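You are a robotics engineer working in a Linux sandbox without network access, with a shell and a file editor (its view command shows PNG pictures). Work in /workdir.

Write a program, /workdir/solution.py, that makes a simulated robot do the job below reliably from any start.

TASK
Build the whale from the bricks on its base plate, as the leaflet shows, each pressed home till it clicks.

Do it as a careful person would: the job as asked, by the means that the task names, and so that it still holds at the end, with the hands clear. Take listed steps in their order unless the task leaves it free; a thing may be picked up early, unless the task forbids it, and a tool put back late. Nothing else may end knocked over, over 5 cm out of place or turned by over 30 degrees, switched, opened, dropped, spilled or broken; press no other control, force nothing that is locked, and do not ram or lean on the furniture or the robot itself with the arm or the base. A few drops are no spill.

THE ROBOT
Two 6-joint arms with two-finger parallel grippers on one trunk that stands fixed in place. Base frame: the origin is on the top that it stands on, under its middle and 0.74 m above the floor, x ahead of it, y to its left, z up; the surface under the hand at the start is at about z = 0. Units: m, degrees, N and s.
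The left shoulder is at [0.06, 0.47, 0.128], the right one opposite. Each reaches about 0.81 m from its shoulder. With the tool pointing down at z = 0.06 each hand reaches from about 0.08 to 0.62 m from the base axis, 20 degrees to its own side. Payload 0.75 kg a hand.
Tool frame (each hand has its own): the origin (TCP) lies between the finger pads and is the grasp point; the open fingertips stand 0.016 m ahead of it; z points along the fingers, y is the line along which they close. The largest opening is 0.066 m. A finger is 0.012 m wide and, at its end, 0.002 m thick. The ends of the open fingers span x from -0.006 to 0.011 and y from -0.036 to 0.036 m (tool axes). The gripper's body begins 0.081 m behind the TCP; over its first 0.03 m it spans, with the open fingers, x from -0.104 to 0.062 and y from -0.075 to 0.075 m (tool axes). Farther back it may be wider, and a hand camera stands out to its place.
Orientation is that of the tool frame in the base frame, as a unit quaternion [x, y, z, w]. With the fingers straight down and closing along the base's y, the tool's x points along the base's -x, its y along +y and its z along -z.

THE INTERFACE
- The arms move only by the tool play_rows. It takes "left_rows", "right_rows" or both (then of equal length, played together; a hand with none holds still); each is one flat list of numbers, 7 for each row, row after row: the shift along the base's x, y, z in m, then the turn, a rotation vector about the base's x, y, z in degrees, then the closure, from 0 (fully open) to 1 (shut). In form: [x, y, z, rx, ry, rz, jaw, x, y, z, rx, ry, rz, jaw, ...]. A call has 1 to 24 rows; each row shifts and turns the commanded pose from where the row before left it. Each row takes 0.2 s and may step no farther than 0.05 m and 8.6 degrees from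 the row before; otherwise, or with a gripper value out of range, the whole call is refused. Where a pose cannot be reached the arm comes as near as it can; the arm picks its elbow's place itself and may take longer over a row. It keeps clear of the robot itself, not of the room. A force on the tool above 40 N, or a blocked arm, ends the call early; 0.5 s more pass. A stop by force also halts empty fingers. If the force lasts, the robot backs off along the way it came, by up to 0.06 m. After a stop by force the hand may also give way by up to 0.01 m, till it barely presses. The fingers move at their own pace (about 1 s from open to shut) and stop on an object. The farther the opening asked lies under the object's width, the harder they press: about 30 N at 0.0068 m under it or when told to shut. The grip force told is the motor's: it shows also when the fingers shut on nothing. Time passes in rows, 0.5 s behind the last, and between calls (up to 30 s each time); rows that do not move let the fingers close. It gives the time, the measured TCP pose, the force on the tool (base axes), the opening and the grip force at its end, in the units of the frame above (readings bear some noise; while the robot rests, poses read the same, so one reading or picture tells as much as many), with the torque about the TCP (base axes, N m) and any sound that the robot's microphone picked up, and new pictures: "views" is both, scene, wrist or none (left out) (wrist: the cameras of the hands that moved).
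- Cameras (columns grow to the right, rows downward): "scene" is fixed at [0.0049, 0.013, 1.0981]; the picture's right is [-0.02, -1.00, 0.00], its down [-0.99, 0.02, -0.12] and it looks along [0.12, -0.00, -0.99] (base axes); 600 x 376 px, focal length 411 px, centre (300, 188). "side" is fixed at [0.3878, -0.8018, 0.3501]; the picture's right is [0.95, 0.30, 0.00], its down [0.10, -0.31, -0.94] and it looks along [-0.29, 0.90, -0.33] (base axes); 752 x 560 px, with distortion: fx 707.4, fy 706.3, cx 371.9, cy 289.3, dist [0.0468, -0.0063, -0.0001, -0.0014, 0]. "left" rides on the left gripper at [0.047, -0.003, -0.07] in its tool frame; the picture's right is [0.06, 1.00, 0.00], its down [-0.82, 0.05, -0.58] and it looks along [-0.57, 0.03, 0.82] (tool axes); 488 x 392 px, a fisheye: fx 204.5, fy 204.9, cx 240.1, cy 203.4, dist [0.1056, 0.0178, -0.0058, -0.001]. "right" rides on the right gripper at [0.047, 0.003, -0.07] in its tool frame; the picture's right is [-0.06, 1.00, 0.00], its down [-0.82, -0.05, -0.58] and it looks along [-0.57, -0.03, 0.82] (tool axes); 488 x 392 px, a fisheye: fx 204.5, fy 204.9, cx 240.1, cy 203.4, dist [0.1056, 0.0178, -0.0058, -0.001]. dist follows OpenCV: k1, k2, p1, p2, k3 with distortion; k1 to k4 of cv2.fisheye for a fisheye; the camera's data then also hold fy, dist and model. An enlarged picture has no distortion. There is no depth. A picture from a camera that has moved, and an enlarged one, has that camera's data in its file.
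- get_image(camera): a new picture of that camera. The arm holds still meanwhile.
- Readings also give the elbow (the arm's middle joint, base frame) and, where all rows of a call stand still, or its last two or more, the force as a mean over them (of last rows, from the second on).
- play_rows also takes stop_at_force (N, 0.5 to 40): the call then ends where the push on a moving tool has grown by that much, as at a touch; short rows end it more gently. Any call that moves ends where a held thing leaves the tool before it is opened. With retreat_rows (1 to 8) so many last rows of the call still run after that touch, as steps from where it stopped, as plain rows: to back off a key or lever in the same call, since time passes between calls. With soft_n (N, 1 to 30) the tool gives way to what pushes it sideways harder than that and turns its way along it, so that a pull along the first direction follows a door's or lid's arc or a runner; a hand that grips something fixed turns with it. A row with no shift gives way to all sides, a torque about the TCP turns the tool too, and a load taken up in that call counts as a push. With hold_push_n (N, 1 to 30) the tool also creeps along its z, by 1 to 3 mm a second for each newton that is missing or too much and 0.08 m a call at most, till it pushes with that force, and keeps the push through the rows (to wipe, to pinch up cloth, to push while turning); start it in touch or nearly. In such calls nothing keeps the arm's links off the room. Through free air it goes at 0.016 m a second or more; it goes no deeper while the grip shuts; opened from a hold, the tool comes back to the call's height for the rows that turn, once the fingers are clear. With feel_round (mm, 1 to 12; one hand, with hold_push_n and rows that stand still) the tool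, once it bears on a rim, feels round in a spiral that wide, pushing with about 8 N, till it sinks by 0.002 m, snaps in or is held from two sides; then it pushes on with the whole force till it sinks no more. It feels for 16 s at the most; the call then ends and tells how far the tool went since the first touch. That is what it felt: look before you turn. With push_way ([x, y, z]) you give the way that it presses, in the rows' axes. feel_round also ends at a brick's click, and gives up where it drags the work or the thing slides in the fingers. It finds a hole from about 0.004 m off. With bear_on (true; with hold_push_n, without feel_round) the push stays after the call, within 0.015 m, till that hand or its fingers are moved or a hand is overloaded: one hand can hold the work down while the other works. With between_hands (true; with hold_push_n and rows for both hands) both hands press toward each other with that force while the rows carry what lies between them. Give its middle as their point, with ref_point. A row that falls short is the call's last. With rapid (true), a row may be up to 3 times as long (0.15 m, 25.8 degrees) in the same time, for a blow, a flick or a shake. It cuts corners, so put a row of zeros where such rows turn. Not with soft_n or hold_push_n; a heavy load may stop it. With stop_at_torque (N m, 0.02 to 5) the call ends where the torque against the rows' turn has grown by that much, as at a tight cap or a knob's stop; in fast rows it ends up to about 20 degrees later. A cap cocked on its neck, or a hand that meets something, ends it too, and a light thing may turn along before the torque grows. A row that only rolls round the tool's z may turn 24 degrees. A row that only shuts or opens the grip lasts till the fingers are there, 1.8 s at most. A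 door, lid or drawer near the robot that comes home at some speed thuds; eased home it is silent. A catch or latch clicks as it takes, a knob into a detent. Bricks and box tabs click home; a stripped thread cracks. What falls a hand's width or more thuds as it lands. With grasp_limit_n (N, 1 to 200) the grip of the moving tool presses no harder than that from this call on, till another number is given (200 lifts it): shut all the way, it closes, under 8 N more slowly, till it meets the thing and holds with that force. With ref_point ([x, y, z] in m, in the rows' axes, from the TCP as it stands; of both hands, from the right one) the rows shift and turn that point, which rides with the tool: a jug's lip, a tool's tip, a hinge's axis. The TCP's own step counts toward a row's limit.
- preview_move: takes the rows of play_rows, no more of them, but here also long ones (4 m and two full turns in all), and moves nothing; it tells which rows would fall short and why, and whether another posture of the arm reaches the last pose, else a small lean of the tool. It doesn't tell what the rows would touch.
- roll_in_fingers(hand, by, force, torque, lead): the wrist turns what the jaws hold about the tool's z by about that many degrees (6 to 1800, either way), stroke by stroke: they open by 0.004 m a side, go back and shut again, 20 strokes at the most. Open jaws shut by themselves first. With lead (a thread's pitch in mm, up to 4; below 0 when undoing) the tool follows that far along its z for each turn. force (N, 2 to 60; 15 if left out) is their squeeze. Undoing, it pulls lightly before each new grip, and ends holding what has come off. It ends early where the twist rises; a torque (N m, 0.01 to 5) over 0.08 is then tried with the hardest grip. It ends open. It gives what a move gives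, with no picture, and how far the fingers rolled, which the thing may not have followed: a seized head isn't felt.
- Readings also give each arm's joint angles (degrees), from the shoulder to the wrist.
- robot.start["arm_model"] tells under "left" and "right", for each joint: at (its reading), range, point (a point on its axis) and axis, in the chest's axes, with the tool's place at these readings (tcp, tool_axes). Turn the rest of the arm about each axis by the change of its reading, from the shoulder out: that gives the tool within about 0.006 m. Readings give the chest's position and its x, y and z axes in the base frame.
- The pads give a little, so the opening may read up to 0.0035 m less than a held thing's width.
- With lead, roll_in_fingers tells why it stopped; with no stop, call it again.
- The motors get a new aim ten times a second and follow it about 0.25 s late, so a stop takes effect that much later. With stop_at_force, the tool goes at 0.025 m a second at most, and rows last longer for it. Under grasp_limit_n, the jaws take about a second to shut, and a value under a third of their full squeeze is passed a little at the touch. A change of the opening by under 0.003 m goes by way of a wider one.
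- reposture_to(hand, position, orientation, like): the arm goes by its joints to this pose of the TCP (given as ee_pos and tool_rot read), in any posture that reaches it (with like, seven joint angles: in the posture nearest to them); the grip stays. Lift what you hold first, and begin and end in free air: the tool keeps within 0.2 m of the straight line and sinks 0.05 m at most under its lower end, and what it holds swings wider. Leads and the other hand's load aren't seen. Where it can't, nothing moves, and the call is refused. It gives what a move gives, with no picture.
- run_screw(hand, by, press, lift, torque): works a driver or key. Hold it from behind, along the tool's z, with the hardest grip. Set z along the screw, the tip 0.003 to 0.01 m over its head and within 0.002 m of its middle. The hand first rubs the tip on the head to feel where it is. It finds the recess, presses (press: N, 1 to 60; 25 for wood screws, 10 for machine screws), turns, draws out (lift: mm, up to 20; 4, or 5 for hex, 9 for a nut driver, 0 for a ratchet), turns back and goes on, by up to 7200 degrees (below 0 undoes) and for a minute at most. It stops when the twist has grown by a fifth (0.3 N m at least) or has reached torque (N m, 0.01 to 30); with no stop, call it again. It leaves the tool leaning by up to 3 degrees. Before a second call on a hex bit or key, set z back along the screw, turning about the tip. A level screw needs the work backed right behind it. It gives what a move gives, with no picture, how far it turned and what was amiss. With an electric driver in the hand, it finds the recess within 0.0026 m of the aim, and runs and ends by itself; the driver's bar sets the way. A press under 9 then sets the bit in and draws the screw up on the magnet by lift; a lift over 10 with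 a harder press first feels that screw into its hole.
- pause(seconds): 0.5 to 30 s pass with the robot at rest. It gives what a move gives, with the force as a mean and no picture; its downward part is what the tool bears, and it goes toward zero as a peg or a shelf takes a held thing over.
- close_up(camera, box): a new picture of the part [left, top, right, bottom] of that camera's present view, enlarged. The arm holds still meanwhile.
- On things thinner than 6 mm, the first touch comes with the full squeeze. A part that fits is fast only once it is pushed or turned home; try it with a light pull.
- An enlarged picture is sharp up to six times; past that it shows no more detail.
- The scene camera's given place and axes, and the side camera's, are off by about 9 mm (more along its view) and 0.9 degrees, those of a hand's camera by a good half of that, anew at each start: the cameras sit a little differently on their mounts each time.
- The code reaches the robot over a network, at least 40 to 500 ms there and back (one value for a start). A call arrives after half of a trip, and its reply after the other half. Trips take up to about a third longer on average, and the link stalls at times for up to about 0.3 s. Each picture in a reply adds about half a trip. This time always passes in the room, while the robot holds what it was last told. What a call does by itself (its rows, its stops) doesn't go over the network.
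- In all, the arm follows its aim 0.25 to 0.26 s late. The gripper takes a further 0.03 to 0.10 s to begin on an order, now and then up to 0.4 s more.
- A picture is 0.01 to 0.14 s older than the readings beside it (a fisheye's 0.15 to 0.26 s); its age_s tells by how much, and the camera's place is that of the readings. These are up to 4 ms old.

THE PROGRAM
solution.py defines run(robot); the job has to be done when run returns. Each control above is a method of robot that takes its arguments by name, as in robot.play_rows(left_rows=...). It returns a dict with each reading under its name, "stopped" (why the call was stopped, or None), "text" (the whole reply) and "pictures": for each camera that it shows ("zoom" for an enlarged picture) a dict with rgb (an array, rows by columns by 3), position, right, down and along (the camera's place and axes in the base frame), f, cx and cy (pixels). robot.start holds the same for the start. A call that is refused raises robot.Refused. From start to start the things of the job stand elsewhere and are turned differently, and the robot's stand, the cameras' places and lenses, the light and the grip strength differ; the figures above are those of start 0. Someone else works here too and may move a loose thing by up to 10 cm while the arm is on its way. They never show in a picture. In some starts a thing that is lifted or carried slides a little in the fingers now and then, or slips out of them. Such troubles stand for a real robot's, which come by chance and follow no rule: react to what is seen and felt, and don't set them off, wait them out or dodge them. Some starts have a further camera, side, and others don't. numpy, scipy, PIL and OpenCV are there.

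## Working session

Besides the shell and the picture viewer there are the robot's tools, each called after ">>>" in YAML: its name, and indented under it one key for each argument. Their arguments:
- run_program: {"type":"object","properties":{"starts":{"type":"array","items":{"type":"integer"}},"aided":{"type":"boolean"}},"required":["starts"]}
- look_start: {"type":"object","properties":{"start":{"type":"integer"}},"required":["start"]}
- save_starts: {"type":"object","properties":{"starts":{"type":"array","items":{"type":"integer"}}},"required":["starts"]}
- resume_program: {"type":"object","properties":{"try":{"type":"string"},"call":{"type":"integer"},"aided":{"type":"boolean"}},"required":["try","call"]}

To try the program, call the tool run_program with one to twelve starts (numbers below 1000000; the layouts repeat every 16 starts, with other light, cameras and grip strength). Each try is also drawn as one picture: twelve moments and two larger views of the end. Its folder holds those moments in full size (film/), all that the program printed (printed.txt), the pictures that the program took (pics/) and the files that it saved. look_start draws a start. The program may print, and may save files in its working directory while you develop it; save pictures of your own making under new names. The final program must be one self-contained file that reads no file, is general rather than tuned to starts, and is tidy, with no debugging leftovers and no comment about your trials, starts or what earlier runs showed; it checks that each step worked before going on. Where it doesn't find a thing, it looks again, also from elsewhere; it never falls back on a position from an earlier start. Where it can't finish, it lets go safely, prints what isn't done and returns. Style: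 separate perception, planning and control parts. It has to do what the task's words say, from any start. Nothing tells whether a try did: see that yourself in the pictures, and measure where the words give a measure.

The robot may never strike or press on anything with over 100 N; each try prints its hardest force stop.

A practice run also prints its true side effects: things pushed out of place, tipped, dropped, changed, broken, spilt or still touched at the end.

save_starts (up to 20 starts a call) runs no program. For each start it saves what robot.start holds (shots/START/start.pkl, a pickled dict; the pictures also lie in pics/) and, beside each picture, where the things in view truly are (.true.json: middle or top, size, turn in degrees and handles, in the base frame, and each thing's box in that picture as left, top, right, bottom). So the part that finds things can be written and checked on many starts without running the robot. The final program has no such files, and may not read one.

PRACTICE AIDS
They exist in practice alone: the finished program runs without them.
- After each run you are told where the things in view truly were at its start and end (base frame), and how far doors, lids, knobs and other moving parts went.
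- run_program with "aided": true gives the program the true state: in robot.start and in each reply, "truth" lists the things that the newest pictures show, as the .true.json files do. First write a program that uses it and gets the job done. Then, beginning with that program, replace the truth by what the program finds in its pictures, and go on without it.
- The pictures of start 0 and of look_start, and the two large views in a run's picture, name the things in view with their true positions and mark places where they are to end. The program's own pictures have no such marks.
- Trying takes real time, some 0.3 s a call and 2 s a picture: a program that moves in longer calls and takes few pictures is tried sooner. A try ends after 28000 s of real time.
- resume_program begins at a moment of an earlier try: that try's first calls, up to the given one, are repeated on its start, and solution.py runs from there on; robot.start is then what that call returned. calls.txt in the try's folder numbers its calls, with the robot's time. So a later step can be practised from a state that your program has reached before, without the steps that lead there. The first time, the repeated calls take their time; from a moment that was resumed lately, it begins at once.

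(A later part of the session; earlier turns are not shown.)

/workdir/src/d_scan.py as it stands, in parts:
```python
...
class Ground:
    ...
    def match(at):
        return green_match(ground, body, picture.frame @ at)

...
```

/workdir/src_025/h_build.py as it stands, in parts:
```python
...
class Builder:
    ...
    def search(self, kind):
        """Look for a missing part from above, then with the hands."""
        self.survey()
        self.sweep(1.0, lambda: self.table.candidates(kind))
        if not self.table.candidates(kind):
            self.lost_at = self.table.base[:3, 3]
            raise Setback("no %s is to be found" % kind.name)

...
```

```bash
cd /workdir && cat src/b_fit.py; cat dev.py
```

```text
# =============================================================================
# Perception: pictures and the fit of a known form to their edges
# =============================================================================

PIXEL_CENTRE = 0.5
WEAK_EDGE = 0.025


class Picture:
    """A picture with its camera. `frame` is the camera's pose (right, down, along) in the base frame."""

    def __init__(self, data):
        self.rgb = np.ascontiguousarray(data["rgb"])
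        self.frame = pose(data["position"], Rotation.from_matrix(
            np.c_[data["right"], data["down"], data["along"]]).as_matrix())
        self.focal = np.array([data["f"], data.get("fy", data["f"])], float)
        self.centre = np.array([data["cx"], data["cy"]], float) - PIXEL_CENTRE
        self.size = np.array(self.rgb.shape[1::-1])
        self.model, self.dist = data.get("model"), data.get("dist")
        self._gradients = {}

    def project(self, points):
        """Pixels of points given in the camera's frame."""
        points = np.asarray(points, float)
        xy, z = points[..., :2], points[..., 2:]
        if self.model == "fisheye":
            radius = np.maximum(np.linalg.norm(xy, axis=-1, keepdims=True), 1e-9)
            angle = np.minimum(np.arctan2(radius, z), 1.5)
            flat = xy / radius * angle * np.polyval([*self.dist[::-1], 1], angle ** 2)
        else:
            flat = xy / np.maximum(z, 1e-3)
            if self.model == "radial":
                square = np.minimum((flat ** 2).sum(-1, keepdims=True), 2)
                flat = flat * (1 + self.dist[0] * square + self.dist[1] * square ** 2)
        return flat * self.focal + self.centre

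    def contains(self, pixels, border=2):
        return ((pixels >= border) & (pixels <= self.size - 1 - border)).all(-1)

    def gradients(self, blur):
        """Gradients along x and y of the three colours, on a scale where shade and light count alike."""
        if blur not in self._gradients:
            tone = np.log(cv2.GaussianBlur(self.rgb.astype(np.float32), (0, 0), blur) + 12)
            self._gradients[blur] = [cv2.Sobel(tone, cv2.CV_32F, *d, scale=blur / 8) for d in ((1, 0), (0, 1))]
        return self._gradients[blur]


def sample(image, pixels):
    pixels = np.asarray(pixels, np.float32)
    return cv2.remap(image, pixels[..., 0], pixels[..., 1], cv2.INTER_LINEAR, borderMode=cv2.BORDER_REPLICATE)


class Fit:
    """Where a body lies in a camera's frame, and how well its edges bear that out."""

    def __init__(self, place, score=0.0, count=0, information=None, kind_scores=(0, 0, 0)):
        self.pose, self.score, self.count = place, score, count
        self.information, self.kind_scores = information, kind_scores
        self.rivalled = False


def visible_edges(picture, body, place, hidden, spacing):
    points, tangents, kinds = body.edges(inverse(place)[:3, 3], spacing)
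    seen = apply(place, points)
    keep = picture.contains(picture.project(seen), 3)
    if hidden is not None:
        keep[keep] = ~hidden(seen[keep])
    return points[keep], tangents[keep], kinds[keep]


def edge_candidates(picture, pixels, normals, reach, blur):
    """Along each normal: the offsets of the picture's edges and how much each one counts."""
    steps = np.arange(-np.ceil(reach) - 1, np.ceil(reach) + 1.01, 0.5 if reach < 5 else 1.0)
    grid = pixels[:, None] + steps[:, None] * normals[:, None]
    gx, gy = (sample(g, grid) for g in picture.gradients(blur))
    nx, ny = normals[:, None, :1].astype(np.float32), normals[:, None, 1:].astype(np.float32)
    across = np.sqrt(((gx * nx + gy * ny) ** 2).sum(2))
    along = np.sqrt(((gx * ny - gy * nx) ** 2).sum(2))
    left, middle, right = across[:, :-2], across[:, 1:-1], across[:, 2:]
    peak = (middle > left) & (middle >= right)
    shift = 0.5 * (left - right) / np.minimum(left + right - 2 * middle, -1e-9)
    clean = np.maximum(middle - 1.5 * along[:, 1:-1], 0)
    strength = np.where(peak, clean ** 2 / (clean ** 2 + WEAK_EDGE ** 2), 0)
    strength *= np.sqrt(middle / (across.max(1, keepdims=True) + 1e-9))
    return steps[1:-1] + np.clip(shift, -1, 1) * (steps[1] - steps[0]), strength


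def fit_edges(picture, body, place, spread, hidden=None, widths=(1.2, 0.6, 0.3, 0.15), spacing=1.2):
    """Pull the body's pose (camera frame) onto the picture's edges, searching ever narrower (widths in mm).

    `spread` is the 6x6 information of the given pose; `hidden` tells which points other things cover.
    """
    prior = place
    scale = picture.focal[0] / np.linalg.norm(place[:3, 3]) * MM
    for width in widths:
        sigma = max(width * scale, 0.6)
        points, tangents, kinds = visible_edges(picture, body, place, hidden, spacing * MM)
        if len(points) < 20:
            return Fit(place)
        seen = apply(place, points)
        pixels = picture.project(seen)
        normals = unit(picture.project(seen + 1e-4 * tangents @ place[:3, :3].T) - pixels) @ [[0, 1], [-1, 0]]
        offsets, strength = edge_candidates(picture, pixels, normals, 3 * sigma, 1.0 if sigma < 2.5 else 1.5)
        slope = np.stack([((picture.project(seen + 1e-5 * axis) - pixels) * normals).sum(1) / 1e-5
                          for axis in np.eye(3)], 1)
        jacobian = np.c_[slope, np.cross(seen - place[:3, 3], slope)]
        moved, away = np.zeros(6), difference(place, prior)
        for _ in range(10):
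            miss = offsets - (jacobian @ moved)[:, None]
            match = strength * np.exp(-0.5 * (miss / sigma) ** 2)
            share = match / (match.sum(1, keepdims=True) + 0.25)
            weight = 1 / (2.0 * sigma) ** 2
            information = weight * (jacobian.T * share.sum(1)) @ jacobian
            moved += np.linalg.solve(information + spread,
                                     weight * jacobian.T @ (share * miss).sum(1) - spread @ (away + moved))
        place = nudged(place, moved)
    best = match.max(1)
    kind_scores = [best[kinds == k].mean() if (kinds == k).any() else 0.0 for k in range(3)]
    return Fit(place, best.mean(), len(best), information, kind_scores)


def information_of(shift, turn, axes=np.eye(3)):
    """Information matrix of a pose known within `shift` and `turn` along and about the given axes."""
    out = np.zeros((6, 6))
    out[:3, :3] = (axes / np.broadcast_to(shift, 3) ** 2) @ axes.T
    out[3:, 3:] = (axes / np.broadcast_to(turn, 3) ** 2) @ axes.T
    return out


def direction_field(image):
    """Edge directions of a picture as a two-channel field, alike for either polarity."""
    tone = np.log(cv2.GaussianBlur(image.astype(np.float32), (0, 0), 0.8) + 12)
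    gx, gy = (cv2.Sobel(tone, cv2.CV_32F, *d, scale=1 / 8) for d in ((1, 0), (0, 1)))
    xx, yy, xy = (gx * gx).sum(2), (gy * gy).sum(2), (gx * gy).sum(2)
    norm = xx + yy + (2 * WEAK_EDGE) ** 2
    return np.dstack([(xx - yy) / norm, 2 * xy / norm])


def search_edges(picture, body, place, level, reach, yaws, lifts=(0.0,), hidden=None, cell=0.6 * MM, keep=3):
    """Best poses of the body, slid up to `reach` in its plane, turned by `yaws` and raised by `lifts`.

    The picture is laid out on the plane `level` above the body's foot and matched with the body's edges.
    """
    eye = inverse(place)[:3, 3]
    radius = 1.1 * np.linalg.norm(body.corners()[:, :2], axis=1).max() + 8 * MM
    inner, slide = int(radius / cell), int(reach / cell)
    axis = np.arange(-inner - slide, inner + slide + 1) * cell
    ground = apply(place, np.dstack([*np.meshgrid(axis, axis), np.full((len(axis),) * 2, level)]))
    pixels = picture.project(ground)
    scale = picture.focal[0] / np.linalg.norm(place[:3, 3]) * cell
    source = cv2.GaussianBlur(picture.rgb, (0, 0), 0.35 * scale) if scale > 1.5 else picture.rgb
    field = direction_field(sample(source, pixels))
    valid = picture.contains(pixels)
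    if hidden is not None:
        coarse = ground[::3, ::3]
        covered = hidden(coarse.reshape(-1, 3)).reshape(coarse.shape[:2])
        valid &= ~np.repeat(np.repeat(covered, 3, 0), 3, 1)[:len(axis), :len(axis)]
    field = cv2.GaussianBlur(field * valid[..., None], (0, 0), 0.7)
    found = []
    for yaw in yaws:
        turn = flat_pose(0, 0, 0, yaw)
        points, tangents, _ = body.edges(apply(inverse(turn), eye), 1.5 * cell)
        for lift in lifts:
            nearer = unit(eye) * lift
            a, b = (apply(turn, p) + nearer - eye for p in (points, points + 1e-4 * tangents))
            a, b = (eye[:2] + v[:, :2] * (level - eye[2]) / v[:, 2:] for v in (a, b))
            t = unit(b - a)
            index = np.clip(np.round(a / cell).astype(int) + inner, 0, 2 * inner)
            template = np.zeros((2 * inner + 1, 2 * inner + 1, 2), np.float32)
            np.add.at(template, (index[:, 1], index[:, 0]),
                      np.c_[t[:, 1] ** 2 - t[:, 0] ** 2, -2 * t[:, 0] * t[:, 1]] / len(a))
            scores = cv2.matchTemplate(field, template, cv2.TM_CCORR)
            for _ in range(min(keep, 2)):
                _, score, _, at = cv2.minMaxLoc(scores)
                shift = np.r_[(np.array(at) - slide) * cell, 0] * (1 - nearer[2] / (eye[2] - level))
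                found.append((score, place @ pose(shift + nearer) @ turn))
                cv2.circle(scores, at, int(4 * MM / cell), -1.0, -1)
    found.sort(key=lambda item: -item[0])
    return found[:keep]
import glob,pickle,time,os
import numpy as np
np.set_printoptions(linewidth=220,suppress=True,precision=2)
for f in sorted(glob.glob('/workdir/src/[a-z]_*.py')): exec(compile(open(f).read(),f,'exec'),globals())
def shape_of(n):
    if 'base' in n: return Shape(10,6,PLATE_H)
    h=PLATE_H if 'plate' in n else BRICK_H
    if 'round' in n: return Shape(2,2,h,'round')
    if 'slop' in n: return Shape(2,2,h,'slope')
    return Shape(6 if 'six' in n else 4 if 'four' in n else 3 if 'three' in n else 2,2,h)
def draw(pic,items,s=1,gamma=0.7):
    im=cv2.resize(((pic.rgb/255.)**gamma*255).astype(np.uint8),None,fx=s,fy=s,interpolation=cv2.INTER_CUBIC)
    for body,T,hid in items:
        P,_,k=visible_edges(pic,body,T,hid,1.2*MM)
        for p in (pic.project(apply(T,P))+.5)*s-.5: cv2.circle(im,tuple(np.round(p*16).astype(int)),8,(255,0,255),-1,cv2.LINE_AA,4)
    return im
def sheet(ims,cols,name='v/l.png',size=None):
    if size: ims=[cv2.resize(i,(size,size),interpolation=cv2.INTER_AREA) for i in ims]
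    h=max(i.shape[0] for i in ims);w=max(i.shape[1] for i in ims)
    ims=[np.pad(i,((0,h-i.shape[0]),(0,w-i.shape[1]),(0,0))) for i in ims]
    while len(ims)%cols: ims.append(ims[0]*0)
    cv2.imwrite(name,np.vstack([np.hstack(ims[i:i+cols]) for i in range(0,len(ims),cols)])[:,:,::-1])
def last(n=1): return sorted(glob.glob('/workdir/runs/*'),key=os.path.getmtime)[-n]
def mosaic(L):
    d=dict(L['scene']);z=4
    im=cv2.resize(d['rgb'],None,fx=z,fy=z,interpolation=cv2.INTER_CUBIC)
    for b,t in L['tiles']: im[b[1]*z:b[3]*z,b[0]*z:b[2]*z]=t['rgb']
    d.update(rgb=im,f=d['f']*z,cx=d['cx']*z,cy=d['cy']*z)
    return Picture(d)
def mosaic(L):
    d=dict(L['scene']);z=4
    im=cv2.resize(d['rgb'],None,fx=z,fy=z,interpolation=cv2.INTER_CUBIC)
    for b,t in L['tiles']:
        part=im[b[1]*z:b[3]*z,b[0]*z:b[2]*z]
        part[:]=np.clip(t['rgb']*(part.mean((0,1))/t['rgb'].mean((0,1))),0,255)
    d.update(rgb=im,f=d['f']*z,cx=d['cx']*z,cy=d['cy']*z)
    return Picture(d)
def kind_of(n):
    s=shape_of(n)
    for k in LOOSE_KINDS+[BASE_PLATE]:
        if (k.shape.columns,k.shape.height,k.shape.form)==(s.columns,s.height,s.form) and (k.name.split()[0]==n.split()[0] or 'base' in n): return k
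def tints(g):
    im=np.zeros(g.visible.shape+(3,),np.uint8);im[g.bare]=(90,70,30)
    im[g.other]=255;im[g.green]=(0,200,0)
    return im.transpose(1,0,2)[::-1,::-1]
def load_shots(run):
    d=run if os.path.isdir(run) else sorted(glob.glob('/workdir/runs/'+run+'*'),key=len)[0]
    return {s['n']:s for f in sorted(glob.glob(d+'/shots*.pkl')) for s in pickle.load(open(f,'rb'))}
def pic_of(s):
    p=Picture(dict(rgb=cv2.imdecode(s['jpg'],1),position=s['frame'][:3,3],right=s['frame'][:3,0],down=s['frame'][:3,1],along=s['frame'][:3,2],f=s['focal'][0],fy=s['focal'][1],cx=s['centre'][0]+.5,cy=s['centre'][1]+.5,model=s['model'],dist=s['dist']))
    return p
def body_of(d): return Fingers(d) if isinstance(d,float) else Body([(Shape(*m[:4]),m[4]) for m in d])
def render(s,size=None,overlay=True):
    p=pic_of(s);im=draw(p,[(body_of(b),T,None) for _,b,T,_ in s['items']] if overlay else [])
    if size: im=cv2.resize(im,(size,size*im.shape[0]//im.shape[1]),interpolation=cv2.INTER_AREA)
    cv2.putText(im,'%d %s '%(s['n'],s['tag'])+' '.join('%.2f'%i[3] for i in s['items']),(3,14),0,.45,(255,255,0),1)
    return im
```

```bash
cd /workdir && grep -n "FAIR_FIT *=" src/*.py; cat > t48.py <<'E'
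import glob,re,collections,sys
import numpy as np
rows=[]
for d in sorted(sum([glob.glob('runs/%s*'%a) for a in sys.argv[1:]],[])):
    try: L=open(d+'/log.txt').read().split('\n')
    except: continue
    step=-1;by=collections.defaultdict(list);hv=collections.defaultdict(list)
    for l in L:
        m=re.search(r'==== STEP (\d+)',l)
        if m: step=int(m[1])
        m=re.search(r'  base (\d\.\d+) moved',l)
        if m: by[step].append(float(m[1]))
        m=re.search(r'hover (\d\.\d+)',l)
        if m: hv[step].append(float(m[1]))
    print(d[5:].ljust(14),' '.join('%2d/%2d'%(100*min(hv[s] or [0]),100*min(by[s] or [0])) for s in range(12)))
E
python3 t48.py 027 028 029 031
```

```text
src/d_scan.py:10:FAIR_FIT = 0.42
027_start48     0/ 0  0/ 0  0/ 0  0/ 0  0/ 0  0/ 0  0/ 0  0/ 0  0/ 0  0/ 0  0/ 0  0/ 0
027_start50     0/ 0  0/ 0  0/ 0  0/ 0  0/ 0  0/ 0  0/ 0  0/ 0  0/ 0  0/ 0  0/ 0  0/ 0
027_start51     0/ 0  0/ 0  0/ 0  0/ 0  0/ 0  0/ 0  0/ 0  0/ 0  0/ 0  0/ 0  0/ 0  0/ 0
027_start54     0/ 0  0/ 0  0/ 0  0/ 0  0/ 0  0/ 0  0/ 0  0/ 0  0/ 0  0/ 0  0/ 0  0/ 0
027_start56     0/ 0  0/ 0  0/ 0  0/ 0  0/ 0  0/ 0  0/ 0  0/ 0  0/ 0  0/ 0  0/ 0  0/ 0
027_start59     0/ 0  0/ 0  0/ 0  0/ 0  0/ 0  0/ 0  0/ 0  0/ 0  0/ 0  0/ 0  0/ 0  0/ 0
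028_start64    74/68 61/56 65/61 56/61 56/55 63/59 59/55 56/50 57/59 57/62 56/55 55/53
028_start65    68/68 56/61 64/63 54/59 57/55 60/57 55/54 52/48 56/54 56/54 56/53 54/52
028_start66    64/65 69/66 65/64 57/66 64/60 61/57 62/60 62/43 61/63 61/59 56/60 56/56
028_start69    70/65 64/57 70/66 59/61  0/ 0  0/ 0  0/ 0  0/ 0  0/ 0  0/ 0  0/ 0  0/ 0
028_start70    68/70 53/54 70/67 53/54 60/61 66/62 62/57 63/57 51/52 56/55 64/57 63/63
028_start73    68/68 70/70 71/69 65/63 62/63 62/61 63/60 64/63 63/61 61/60 63/64 63/65
028_start74    72/67 61/59 63/60 55/59 64/56 60/60 57/55 56/48 57/57 53/46 56/53 53/53
028_start75    63/63 59/61 70/66 56/62 56/56 64/56 61/59 54/52 61/59 59/60 62/59 61/60
028_start76    56/59 65/63 63/60 61/65 54/51 56/53 57/56 60/53 61/60 55/60 54/53 54/54
028_start77    71/67 61/62 71/67 57/63 65/61 64/61 62/59 63/55 62/61 61/56 60/57 56/59
028_start78    69/70 74/71 74/71 70/69 62/63 67/65 68/67 65/62 65/62 65/57 64/65 64/65
028_start79    75/70 64/59 70/67 57/57 66/56  0/ 0  0/ 0  0/ 0  0/ 0  0/ 0  0/ 0  0/ 0
029_start53    70/67 63/64 69/66 60/64 63/62 60/57 62/57 61/53 62/61 60/59 60/59 60/60
029_start58    69/65 61/59 62/59 56/57 62/56 62/59 57/56 56/49 51/56 55/46 56/52 54/54
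029_start61    71/69 60/60 68/66 56/63 62/56 63/60 60/57 56/50 62/56 56/50 56/56 56/56
029_start63    72/70 64/63 68/67 60/66 63/57 65/64 63/61 57/54 62/60 61/56 61/59 61/57
029_start67    69/66 60/56 68/68 56/57 65/57 67/65 57/54 56/49 48/54 50/44 56/51 53/54
029_start68    66/67 73/71 70/68 67/64 64/61 63/63 66/64 63/56 66/64 61/59 62/61 62/61
029_start69    71/64 63/59 71/67 60/60 63/60 57/56 63/55 56/51 62/60 63/57 56/59 56/59
029_start71    64/67 65/64 69/65 62/63 61/62 65/65 64/64 56/52 60/57 62/55 61/61 59/59
029_start72    67/69 64/64 66/66 62/66 64/62 71/64 64/63 65/56 60/65 63/59 59/60 57/56
029_start79    75/71 63/60 70/68 57/59 66/57 63/60 64/60 51/52 60/60 53/50 56/56 57/56
029_start80    71/71 66/64 68/67 63/62 61/60 64/64 63/62 60/57 56/56 61/63 62/61 57/61
029_start81    69/64 56/55 64/62 51/52 60/55 56/55 53/49 52/43 55/56 61/56 52/51 50/50
031_start1     71/65 60/56 65/60 56/53  0/ 0  0/ 0  0/ 0  0/ 0  0/ 0  0/ 0  0/ 0  0/ 0
031_start10     0/51  0/ 0  0/ 0  0/ 0  0/ 0  0/ 0  0/ 0  0/ 0  0/ 0  0/ 0  0/ 0  0/ 0
031_start13     0/61  0/ 0  0/ 0  0/ 0  0/ 0  0/ 0  0/ 0  0/ 0  0/ 0  0/ 0  0/ 0  0/ 0
031_start14    56/66 71/68 68/59 67/64 60/59 61/56 62/61  0/ 0  0/ 0  0/ 0  0/ 0  0/ 0
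031_start16    71/70 67/65 64/64 65/67 56/57 65/65 64/66 65/62  0/ 0  0/ 0  0/ 0  0/ 0
031_start2     67/69 69/65 63/59 65/62 66/65 61/56 62/59 53/49 65/61 64/60 64/62 53/59
031_start22     0/50  0/ 0  0/ 0  0/ 0  0/ 0  0/ 0  0/ 0  0/ 0  0/ 0  0/ 0  0/ 0  0/ 0
031_start3      0/ 0  0/ 0  0/ 0  0/ 0  0/ 0  0/ 0  0/ 0  0/ 0  0/ 0  0/ 0  0/ 0  0/ 0
031_start4     63/63 68/62 64/57  0/ 0  0/ 0  0/ 0  0/ 0  0/ 0  0/ 0  0/ 0  0/ 0  0/ 0
031_start5      0/59  0/ 0  0/ 0  0/ 0  0/ 0  0/ 0  0/ 0  0/ 0  0/ 0  0/ 0  0/ 0  0/ 0
031_start91     0/ 0  0/ 0  0/ 0  0/ 0  0/ 0  0/ 0  0/ 0  0/ 0  0/ 0  0/ 0  0/ 0  0/ 0
031_start92     0/ 0  0/ 0  0/ 0  0/ 0  0/ 0  0/ 0  0/ 0  0/ 0  0/ 0  0/ 0  0/ 0  0/ 0
```

```bash
cd /workdir && cat src/a_geometry.py | sed -n 95,332p
```

```text
def alike(a, b, distance, turn=3 * DEG):
    """Whether two poses agree in their place on the table and in their heading."""
    step = difference(a, b)
    return np.linalg.norm(step[:2]) < distance and abs(step[5]) < turn


# =============================================================================
# The things on the table, and the leaflet
# =============================================================================

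PITCH = 16 * MM
BRICK_H = 19.2 * MM
PLATE_H = 6.4 * MM
STUD_H = 4.2 * MM
STUD_R = 4.8 * MM
HOLE_R = 2.9 * MM
SLOPE_LIP = 7.0 * MM
SEAM = 0.25 * MM


class Shape:
    """A part's form. Origin: middle of its foot; x: its length; a slope falls towards +x."""

    def __init__(self, columns, rows, height, form="box"):
        self.columns, self.rows, self.height, self.form = columns, rows, height, form
        self.half = np.array([columns, rows]) * PITCH / 2 - SEAM
        self.symmetry = 2 * np.pi if form == "slope" else np.pi / 2 if columns == rows else np.pi
        self.studs = PITCH * np.array([(i - (columns - 1) / 2, j - (rows - 1) / 2)
                                       for i in range(1 if form == "slope" else columns)
                                       for j in range(rows)])
        a, b = self.half
        if form == "round":
            angles = np.arange(24) * np.pi / 12
            ring = a * np.c_[np.cos(angles), np.sin(angles)]
            self.outline = ring
            self.corners = np.r_[np.c_[ring, np.zeros(24)], np.c_[ring, np.full(24, height)]]
            self.planes = np.r_[np.c_[ring / a, np.zeros(24), np.full(24, a)],
                                [[0, 0, 1, height], [0, 0, -1, 0]]]
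            self.lines = []
            return
        section = [(-a, 0), (a, 0), (a, height), (-a, height)]
        if form == "slope":
            section[2:3] = [(a, SLOPE_LIP), (0, height)]
        n = len(section)
        self.outline = np.array([(-a, -b), (a, -b), (a, b), (-a, b)])
        self.corners = np.array([(x, y, z) for y in (-b, b) for x, z in section])
        planes, self.lines = [], []
        for k in range(n):
            p, q = self.corners[k], self.corners[(k + 1) % n]
            normal = unit((q[2] - p[2], 0, p[0] - q[0]))
            planes.append(np.r_[normal, normal @ p])
            across = np.array([0, 2 * b, 0])
            self.lines += [(p, q, k, n), (p + across, q + across, k, n + 1), (p, p + across, k, (k - 1) % n)]
        self.planes = np.array(planes + [(0, -1, 0, b), (0, 1, 0, b)])

    def edges(self, eye, spacing):
        """Points on the edges that face the eye, their tangents and their kind (0 body, 1 hole, 2 stud)."""
        points, tangents, kinds = [], [], []

        def add(p, t, kind):
            points.append(p)
            tangents.append(np.broadcast_to(t, p.shape))
            kinds.append(np.full(len(p), kind))

        facing = self.planes[:, :3] @ eye > self.planes[:, 3]
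        for p, q, one, other in self.lines:
            if facing[one] or facing[other]:
                count = max(2, int(np.linalg.norm(q - p) / spacing))
                add(p + ((np.arange(count) + 0.5) / count)[:, None] * (q - p), unit(q - p), 0)
        if self.form == "round":
            radial, along = circle(int(2 * np.pi * self.half[0] / spacing))
            near = radial @ eye > self.half[0]
            for level, seen in ((self.height, near | facing[-2]), (0, near | facing[-1])):
                add(radial[seen] * self.half[0] + (0, 0, level), along[seen], 0)
        if eye[2] > self.height + STUD_H:
            radial, along = circle(max(10, int(2 * np.pi * HOLE_R / spacing)))
            centres = np.c_[self.studs, np.full(len(self.studs), self.height)]
            near = (unit((eye - centres) * (1, 1, 0)) @ radial.T).ravel()
            centres = np.repeat(centres, len(radial), 0)
            radial, along = (np.tile(v, (len(self.studs), 1)) for v in (radial, along))
            add(centres + radial * HOLE_R + (0, 0, STUD_H), along, 1)
            add((centres + radial * STUD_R)[near > 0.1], along[near > 0.1], 2)
            add((centres + radial * (STUD_R - 0.1 * MM) + (0, 0, STUD_H - 0.4 * MM))[near < -0.1],
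                along[near < -0.1], 2)
        return np.concatenate(points), np.concatenate(tangents), np.concatenate(kinds)

    def hides(self, eye, points, margin=-0.2 * MM):
        """Which of the points this part, grown by the margin, hides from the eye."""
        hidden = convex_hides(self.planes, eye, points, margin)
        top = self.height + STUD_H + margin
        low = np.flatnonzero(~hidden & (points[:, 2] < top - 0.3 * MM))
        if len(low) and eye[2] > top:
            p = points[low]
            slant = (eye - p)[:, :2] / (eye[2] - p[:, 2:])
            start = p[:, :2] + slant * np.maximum(self.height - p[:, 2:], 0)
            run = p[:, :2] + slant * (top - p[:, 2:]) - start
            offset = self.studs[None] - start[:, None]
            share = np.clip((offset * run[:, None]).sum(2) / ((run ** 2).sum(1)[:, None] + 1e-12), 0, 1)
            gap = ((offset - share[..., None] * run[:, None]) ** 2).sum(2)
            hidden[low] = gap.min(1) < (STUD_R + margin) ** 2
        return hidden


def ring_round(shape, spacing=6 * MM):
    """Points round the foot of a part."""
    if shape.form == "round":
        return circle(int(2 * np.pi * shape.half[0] / spacing))[0] * shape.half[0]
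    corners = np.c_[shape.outline, np.zeros(4)]
    return np.concatenate([np.linspace(p, q, int(np.linalg.norm(q - p) / spacing), endpoint=False)
                           for p, q in zip(corners, np.roll(corners, 1, 0))])


def surroundings(place, shape, margin):
    """The corners of a box round a part."""
    low, high = np.r_[-shape.half - margin, 0], np.r_[shape.half + margin, shape.height + STUD_H]
    return apply(place, list(itertools.product(*zip(low, high))))


def convex_hides(planes, eye, points, margin):
    """Which sight lines from the points to the eye cross the solid planes[:, :3] @ p <= planes[:, 3]."""
    room = planes[:, 3] + margin - points @ planes[:, :3].T
    rate = (eye - points) @ planes[:, :3].T
    share = room / np.where(np.abs(rate) < 1e-12, 1e-12, rate)
    enter = np.where(rate < 0, share, 0).max(1)
    leave = np.where(rate >= 0, share, 1).min(1)
    return np.maximum(enter, 0) < np.minimum(leave, 1)


class Body:
    """Parts that are fixed to each other: a list of (shape, pose in the body's frame)."""

    def __init__(self, members):
        self.members = list(members)

    def hides(self, eye, points, margin=-0.2 * MM):
        hidden = np.zeros(len(points), bool)
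        for shape, place in self.members:
            back = inverse(place)
            hidden[~hidden] = shape.hides(apply(back, eye), apply(back, points[~hidden]), margin)
        return hidden

    def edges(self, eye, spacing):
        """The members' edges, without what they hide of each other."""
        found = []
        for shape, place in self.members:
            p, t, kind = shape.edges(apply(inverse(place), eye), spacing)
            found.append((apply(place, p), t @ place[:3, :3].T, kind))
        points, tangents, kinds = (np.concatenate(x) for x in zip(*found))
        seen = ~self.hides(eye, points + unit(eye - points) * 0.1 * MM)
        return points[seen], tangents[seen], kinds[seen]

    def contains(self, points):
        return np.any([(apply(inverse(place), points) @ shape.planes[:, :3].T < shape.planes[:, 3]).all(1)
                       for shape, place in self.members], 0)

    def corners(self):
        return np.concatenate([apply(place, shape.corners) for shape, place in self.members])

    def studs(self):
        """The feet of all studs, covered or not."""
        return np.concatenate([apply(place, np.c_[shape.studs, np.full(len(shape.studs), shape.height)])
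                               for shape, place in self.members])


def single(shape):
    return Body([(shape, np.eye(4))])


# The lower end of the robot's camera mast, as a pile of cylinders in the base frame.
MAST = Body((Shape(size, size, top, "round"), pose((x, 0, 0))) for x, size, top in ((0, 6, 0.065), (-0.006, 4, 0.15)))


class Board:
    """The building board: a shallow tray with a rim. Origin: middle of its foot; x: its length."""

    HALF = np.array([400 * MM, 135 * MM])
    FLOOR, RIM_TOP, RIM_WIDTH = 8 * MM, 14 * MM, 5 * MM
    SIGNS = np.array([(-1, -1), (1, -1), (1, 1), (-1, 1)])

    def corners(self):
        return np.c_[self.SIGNS * self.HALF, np.full(4, self.RIM_TOP)]

    def edges(self, eye, spacing):
        """The rim's upper edges; from close by, also those of its foot that face the eye."""
        points, tangents = [], []
        for inset, level, facing in ((0, self.RIM_TOP, 0), (self.RIM_WIDTH, self.RIM_TOP, 0),
                                     (0, 0.0, 1), (self.RIM_WIDTH, self.FLOOR, -1)):
            ring = np.c_[self.SIGNS * (self.HALF - inset), np.full(4, level)]
            for p, q in zip(ring, np.roll(ring, 1, 0)):
                if facing == 0 or (eye[2] < 0.6 and facing * np.cross(q - p, eye - p)[2] > 0):
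                    points.append(np.linspace(p, q, int(np.linalg.norm(q - p) / spacing)))
                    tangents.append(np.broadcast_to(unit(q - p), points[-1].shape))
        points = np.concatenate(points)
        return points, np.concatenate(tangents), np.zeros(len(points), int)


class Kind:
    """A sort of part."""

    def __init__(self, colour, name, shape):
        self.colour, self.name, self.shape, self.body = colour, colour + " " + name, shape, single(shape)


BASE_PLATE = Kind("green", "base plate", Shape(10, 6, PLATE_H))
WHITE_2X3 = Kind("white", "2x3 brick", Shape(3, 2, BRICK_H))
WHITE_2X4 = Kind("white", "2x4 brick", Shape(4, 2, BRICK_H))
GREY_2X6 = Kind("grey", "2x6 plate", Shape(6, 2, PLATE_H))
GREY_2X4 = Kind("grey", "2x4 plate", Shape(4, 2, PLATE_H))
WHITE_ROUND = Kind("white", "round plate", Shape(2, 2, PLATE_H, "round"))
RED_2X2 = Kind("red", "2x2 plate", Shape(2, 2, PLATE_H))
BLUE_PLATE = Kind("blue", "2x4 plate", Shape(4, 2, PLATE_H))
BLUE_2X4 = Kind("blue", "2x4 brick", Shape(4, 2, BRICK_H))
BLUE_2X2 = Kind("blue", "2x2 brick", Shape(2, 2, BRICK_H))
BLUE_SLOPE = Kind("blue", "sloped brick", Shape(2, 2, BRICK_H, "slope"))
BLUE_ROUND = Kind("light blue", "round brick", Shape(2, 2, BRICK_H, "round"))


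class Step:
    """A part and its seat on the base plate: its middle's column, the plates' heights under it, its turn."""

    def __init__(self, kind, column, level, turn=0):
        self.kind = kind
        self.seat = flat_pose((column - 4.5) * PITCH, 0, level * PLATE_H, turn * DEG)


# The whale in the leaflet's order. Every part is centred across the base plate; the tail is at column 1.
LEAFLET = [
    Step(WHITE_2X4, 6.5, 1), Step(WHITE_2X3, 3.0, 1),
    Step(GREY_2X6, 5.5, 4, 90),
    Step(BLUE_PLATE, 2.5, 4), Step(RED_2X2, 7.5, 4),
    Step(BLUE_2X4, 6.5, 5),
    Step(BLUE_SLOPE, 3.5, 5, 180), Step(BLUE_2X2, 1.5, 5),
    Step(GREY_2X4, 1.5, 8, 90),
    Step(BLUE_SLOPE, 7.5, 8),
    Step(BLUE_ROUND, 5.5, 8),
    Step(WHITE_ROUND, 5.5, 11),
]
LOOSE_KINDS = list(dict.fromkeys(step.kind for step in LEAFLET))
```

```bash
cd /workdir && cat > t49.py <<'E'
import glob,re,collections,sys
import numpy as np
np.set_printoptions(linewidth=200,precision=2,suppress=True)
by=collections.defaultdict(list);mv=[]
for d in sorted(sum([glob.glob('runs/%s*'%a) for a in sys.argv[1:]],[])):
    try: L=open(d+'/log.txt').read().split('\n')
    except: continue
    for l in L:
        m=re.match(r'\s*\d+\s+([A-Za-z ]+?) (\d\.\d\d)\b',l)
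        if m: by[m[1]].append((float(m[2]),d[5:]))
        m=re.search(r'  base (\d\.\d+) moved \((.*)\)',l)
        if m: mv.append([float(m[1])]+[float(x) for x in m[2].replace('|','').split()])
for k,v in by.items():
    s=np.array(sorted(x[0] for x in v));print(k.ljust(12),len(s),'low',s[:8],'pct',np.percentile(s,[5,50,95]))
mv=np.array(mv)
print('moved xy',np.percentile(np.linalg.norm(mv[:,1:3],axis=1),[50,90,99,100]),'z',np.percentile(abs(mv[:,3]),[50,90,99,100]),'tilt',np.percentile(np.linalg.norm(mv[:,4:6],axis=1),[50,90,99,100]),'yaw',np.percentile(abs(mv[:,6]),[50,90,99,100]))
print(mv[mv[:,0]<0.5])
E
python3 t49.py 028 029; grep -n "FAIR_FIT\|score *[<>]" src/*.py | grep -v DBG | cut -c1-170
```

```text
scene board  37 low [0.65 0.66 0.66 0.71 0.74 0.75 0.75 0.77] pct [0.66 0.77 0.85]
fingers      48 low [0.93 0.93 0.93 0.94 0.94 0.94 0.95 0.95] pct [0.93 0.96 0.98]
calib        96 low [0.44 0.45 0.45 0.47 0.47 0.48 0.49 0.49] pct [0.48 0.6  0.67]
take         389 low [0.06 0.24 0.25 0.26 0.58 0.59 0.59 0.59] pct [0.62 0.71 0.8 ]
held         1506 low [0.44 0.44 0.44 0.44 0.44 0.45 0.45 0.46] pct [0.52 0.63 0.74]
hover        277 low [0.48 0.5  0.5  0.51 0.51 0.51 0.51 0.52] pct [0.53 0.62 0.71]
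base         1066 low [0.43 0.43 0.44 0.44 0.46 0.46 0.46 0.46] pct [0.52 0.61 0.7 ]
SURE         316 low [0.41 0.42 0.44 0.46 0.47 0.48 0.49 0.49] pct [0.52 0.62 0.7 ]
stray        7 low [0.   0.48 0.48 0.5  0.67 0.7  0.79] pct [0.14 0.5  0.76]
comes free   2 low [0.58 0.69] pct [0.59 0.64 0.68]
moved xy [0.41 1.2  2.36 7.45] z [0.1 0.4 0.8 3.4] tilt [0.1  0.22 0.42 2.06] yaw [0.  0.1 0.4 0.6]
[[ 0.48 -0.   -0.3   0.3   0.1   0.   -0.  ]
 [ 0.49  0.1   0.7  -0.4   0.    0.1   0.  ]
 [ 0.48  0.1  -0.5   0.1  -0.1  -0.1   0.  ]
 [ 0.43 -0.4  -0.1   0.3  -0.1   0.   -0.  ]
 [ 0.49 -0.1   0.4   0.4   0.2   0.1   0.1 ]
 [ 0.48  0.1   0.2  -0.2  -0.    0.1  -0.  ]
 [ 0.47  0.2   0.3   0.4   0.2   0.1   0.  ]
 [ 0.47  0.1  -0.1  -0.4  -0.2  -0.1   0.  ]
 [ 0.46  0.3   0.1   0.4   0.   -0.   -0.2 ]
 [ 0.49 -0.1   0.3   0.1   0.1  -0.    0.  ]
 [ 0.46  0.4  -0.1   0.1   0.    0.1   0.  ]
 [ 0.46  0.5   0.1   0.   -0.    0.    0.  ]
 [ 0.49 -0.5   1.    0.1  -0.   -0.   -0.1 ]
 [ 0.48 -0.   -0.1   0.1  -0.1   0.2  -0.1 ]
 [ 0.48  0.1   0.2  -0.2   0.1  -0.   -0.  ]
 [ 0.44  0.1  -0.3   0.4  -0.2  -0.1   0.1 ]
 [ 0.44 -0.1   0.2  -0.4   0.   -0.1  -0.  ]
 [ 0.47  0.4  -0.2   0.3   0.3   0.1  -0.4 ]
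 [ 0.49  0.1   0.5  -0.1  -0.1  -0.    0.2 ]
 [ 0.43 -0.2   0.4  -0.    0.2  -0.1   0.  ]
 [ 0.46  0.   -0.2   0.2   0.1   0.3   0.  ]
 [ 0.46 -0.2  -0.1  -0.5  -0.1   0.   -0.  ]]
src/d_scan.py:10:FAIR_FIT = 0.42
src/d_scan.py:273:        if best.score < FAIR_FIT and patch.sum() * ground.CELL ** 2 > np.prod(BASE_PLATE.shape.half):
src/d_scan.py:295:        self.known = self.score > self.SURE
src/d_scan.py:348:        if any(score > Sighting.CLEAR for score, _ in guesses.values()):
src/d_scan.py:442:            if fit.score > best.score:
src/d_scan.py:446:        if best.score > 0.53:
src/e_table.py:34:        return sum(part.kind is kind and part.score > Sighting.CLEAR for part in self.loose)
src/e_table.py:44:        if score < FAIR_FIT:
src/e_table.py:49:        if fit.score > FAIR_FIT:
src/e_table.py:59:    def see_base(self, picture, covers, least=FAIR_FIT):
src/e_table.py:64:        return fit if fit.score > least else None
src/e_table.py:70:        if fit.score < 0.5:
src/e_table.py:76:        if fit.score < FAIR_FIT:
src/e_table.py:87:        return fit.score >= FAIR_FIT and moved[2] <= 4 * MM and np.linalg.norm(moved[3:5]) <= 2.5 * DEG
src/e_table.py:125:                           if part.score > Sighting.CLEAR]
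src/e_table.py:127:        base = fit.pose if fit.score > FAIR_FIT - 0.12 else back @ self.base
src/e_table.py:142:        return place if fit.score > FAIR_FIT and not behind(self.board, place[:3, 3]) else None
src/e_table.py:156:            sure = [part.kind for part in same if part.inspected and part.score > Sighting.CLEAR]
src/g_arm.py:250:        if fit.score < FAIR_FIT - 0.07:
src/h_look.py:121:            if score > best:
src/h_look.py:137:            part.inspected |= (part.whole or part.score > Sighting.CLEAR) and part.distance(middle) < 0.06
src/h_look.py:166:        fit = table.see_base(picture, arm.covers(2 * MM), FAIR_FIT - 0.12 * self.lost)
src/h_look.py:219:        fit = table.see_base(picture, arm.covers(2 * MM), FAIR_FIT - 0.12)
src/i_handle.py:36:        if fit.score < FAIR_FIT:
src/i_handle.py:238:            there = fit.score > FAIR_FIT - 0.07 and aside < 2.5 * MM and gap > -3 * MM
src/j_build.py:149:                 if part.score < Sighting.CLEAR and colour_distance(part.tint, kind.colour) < 4]
```

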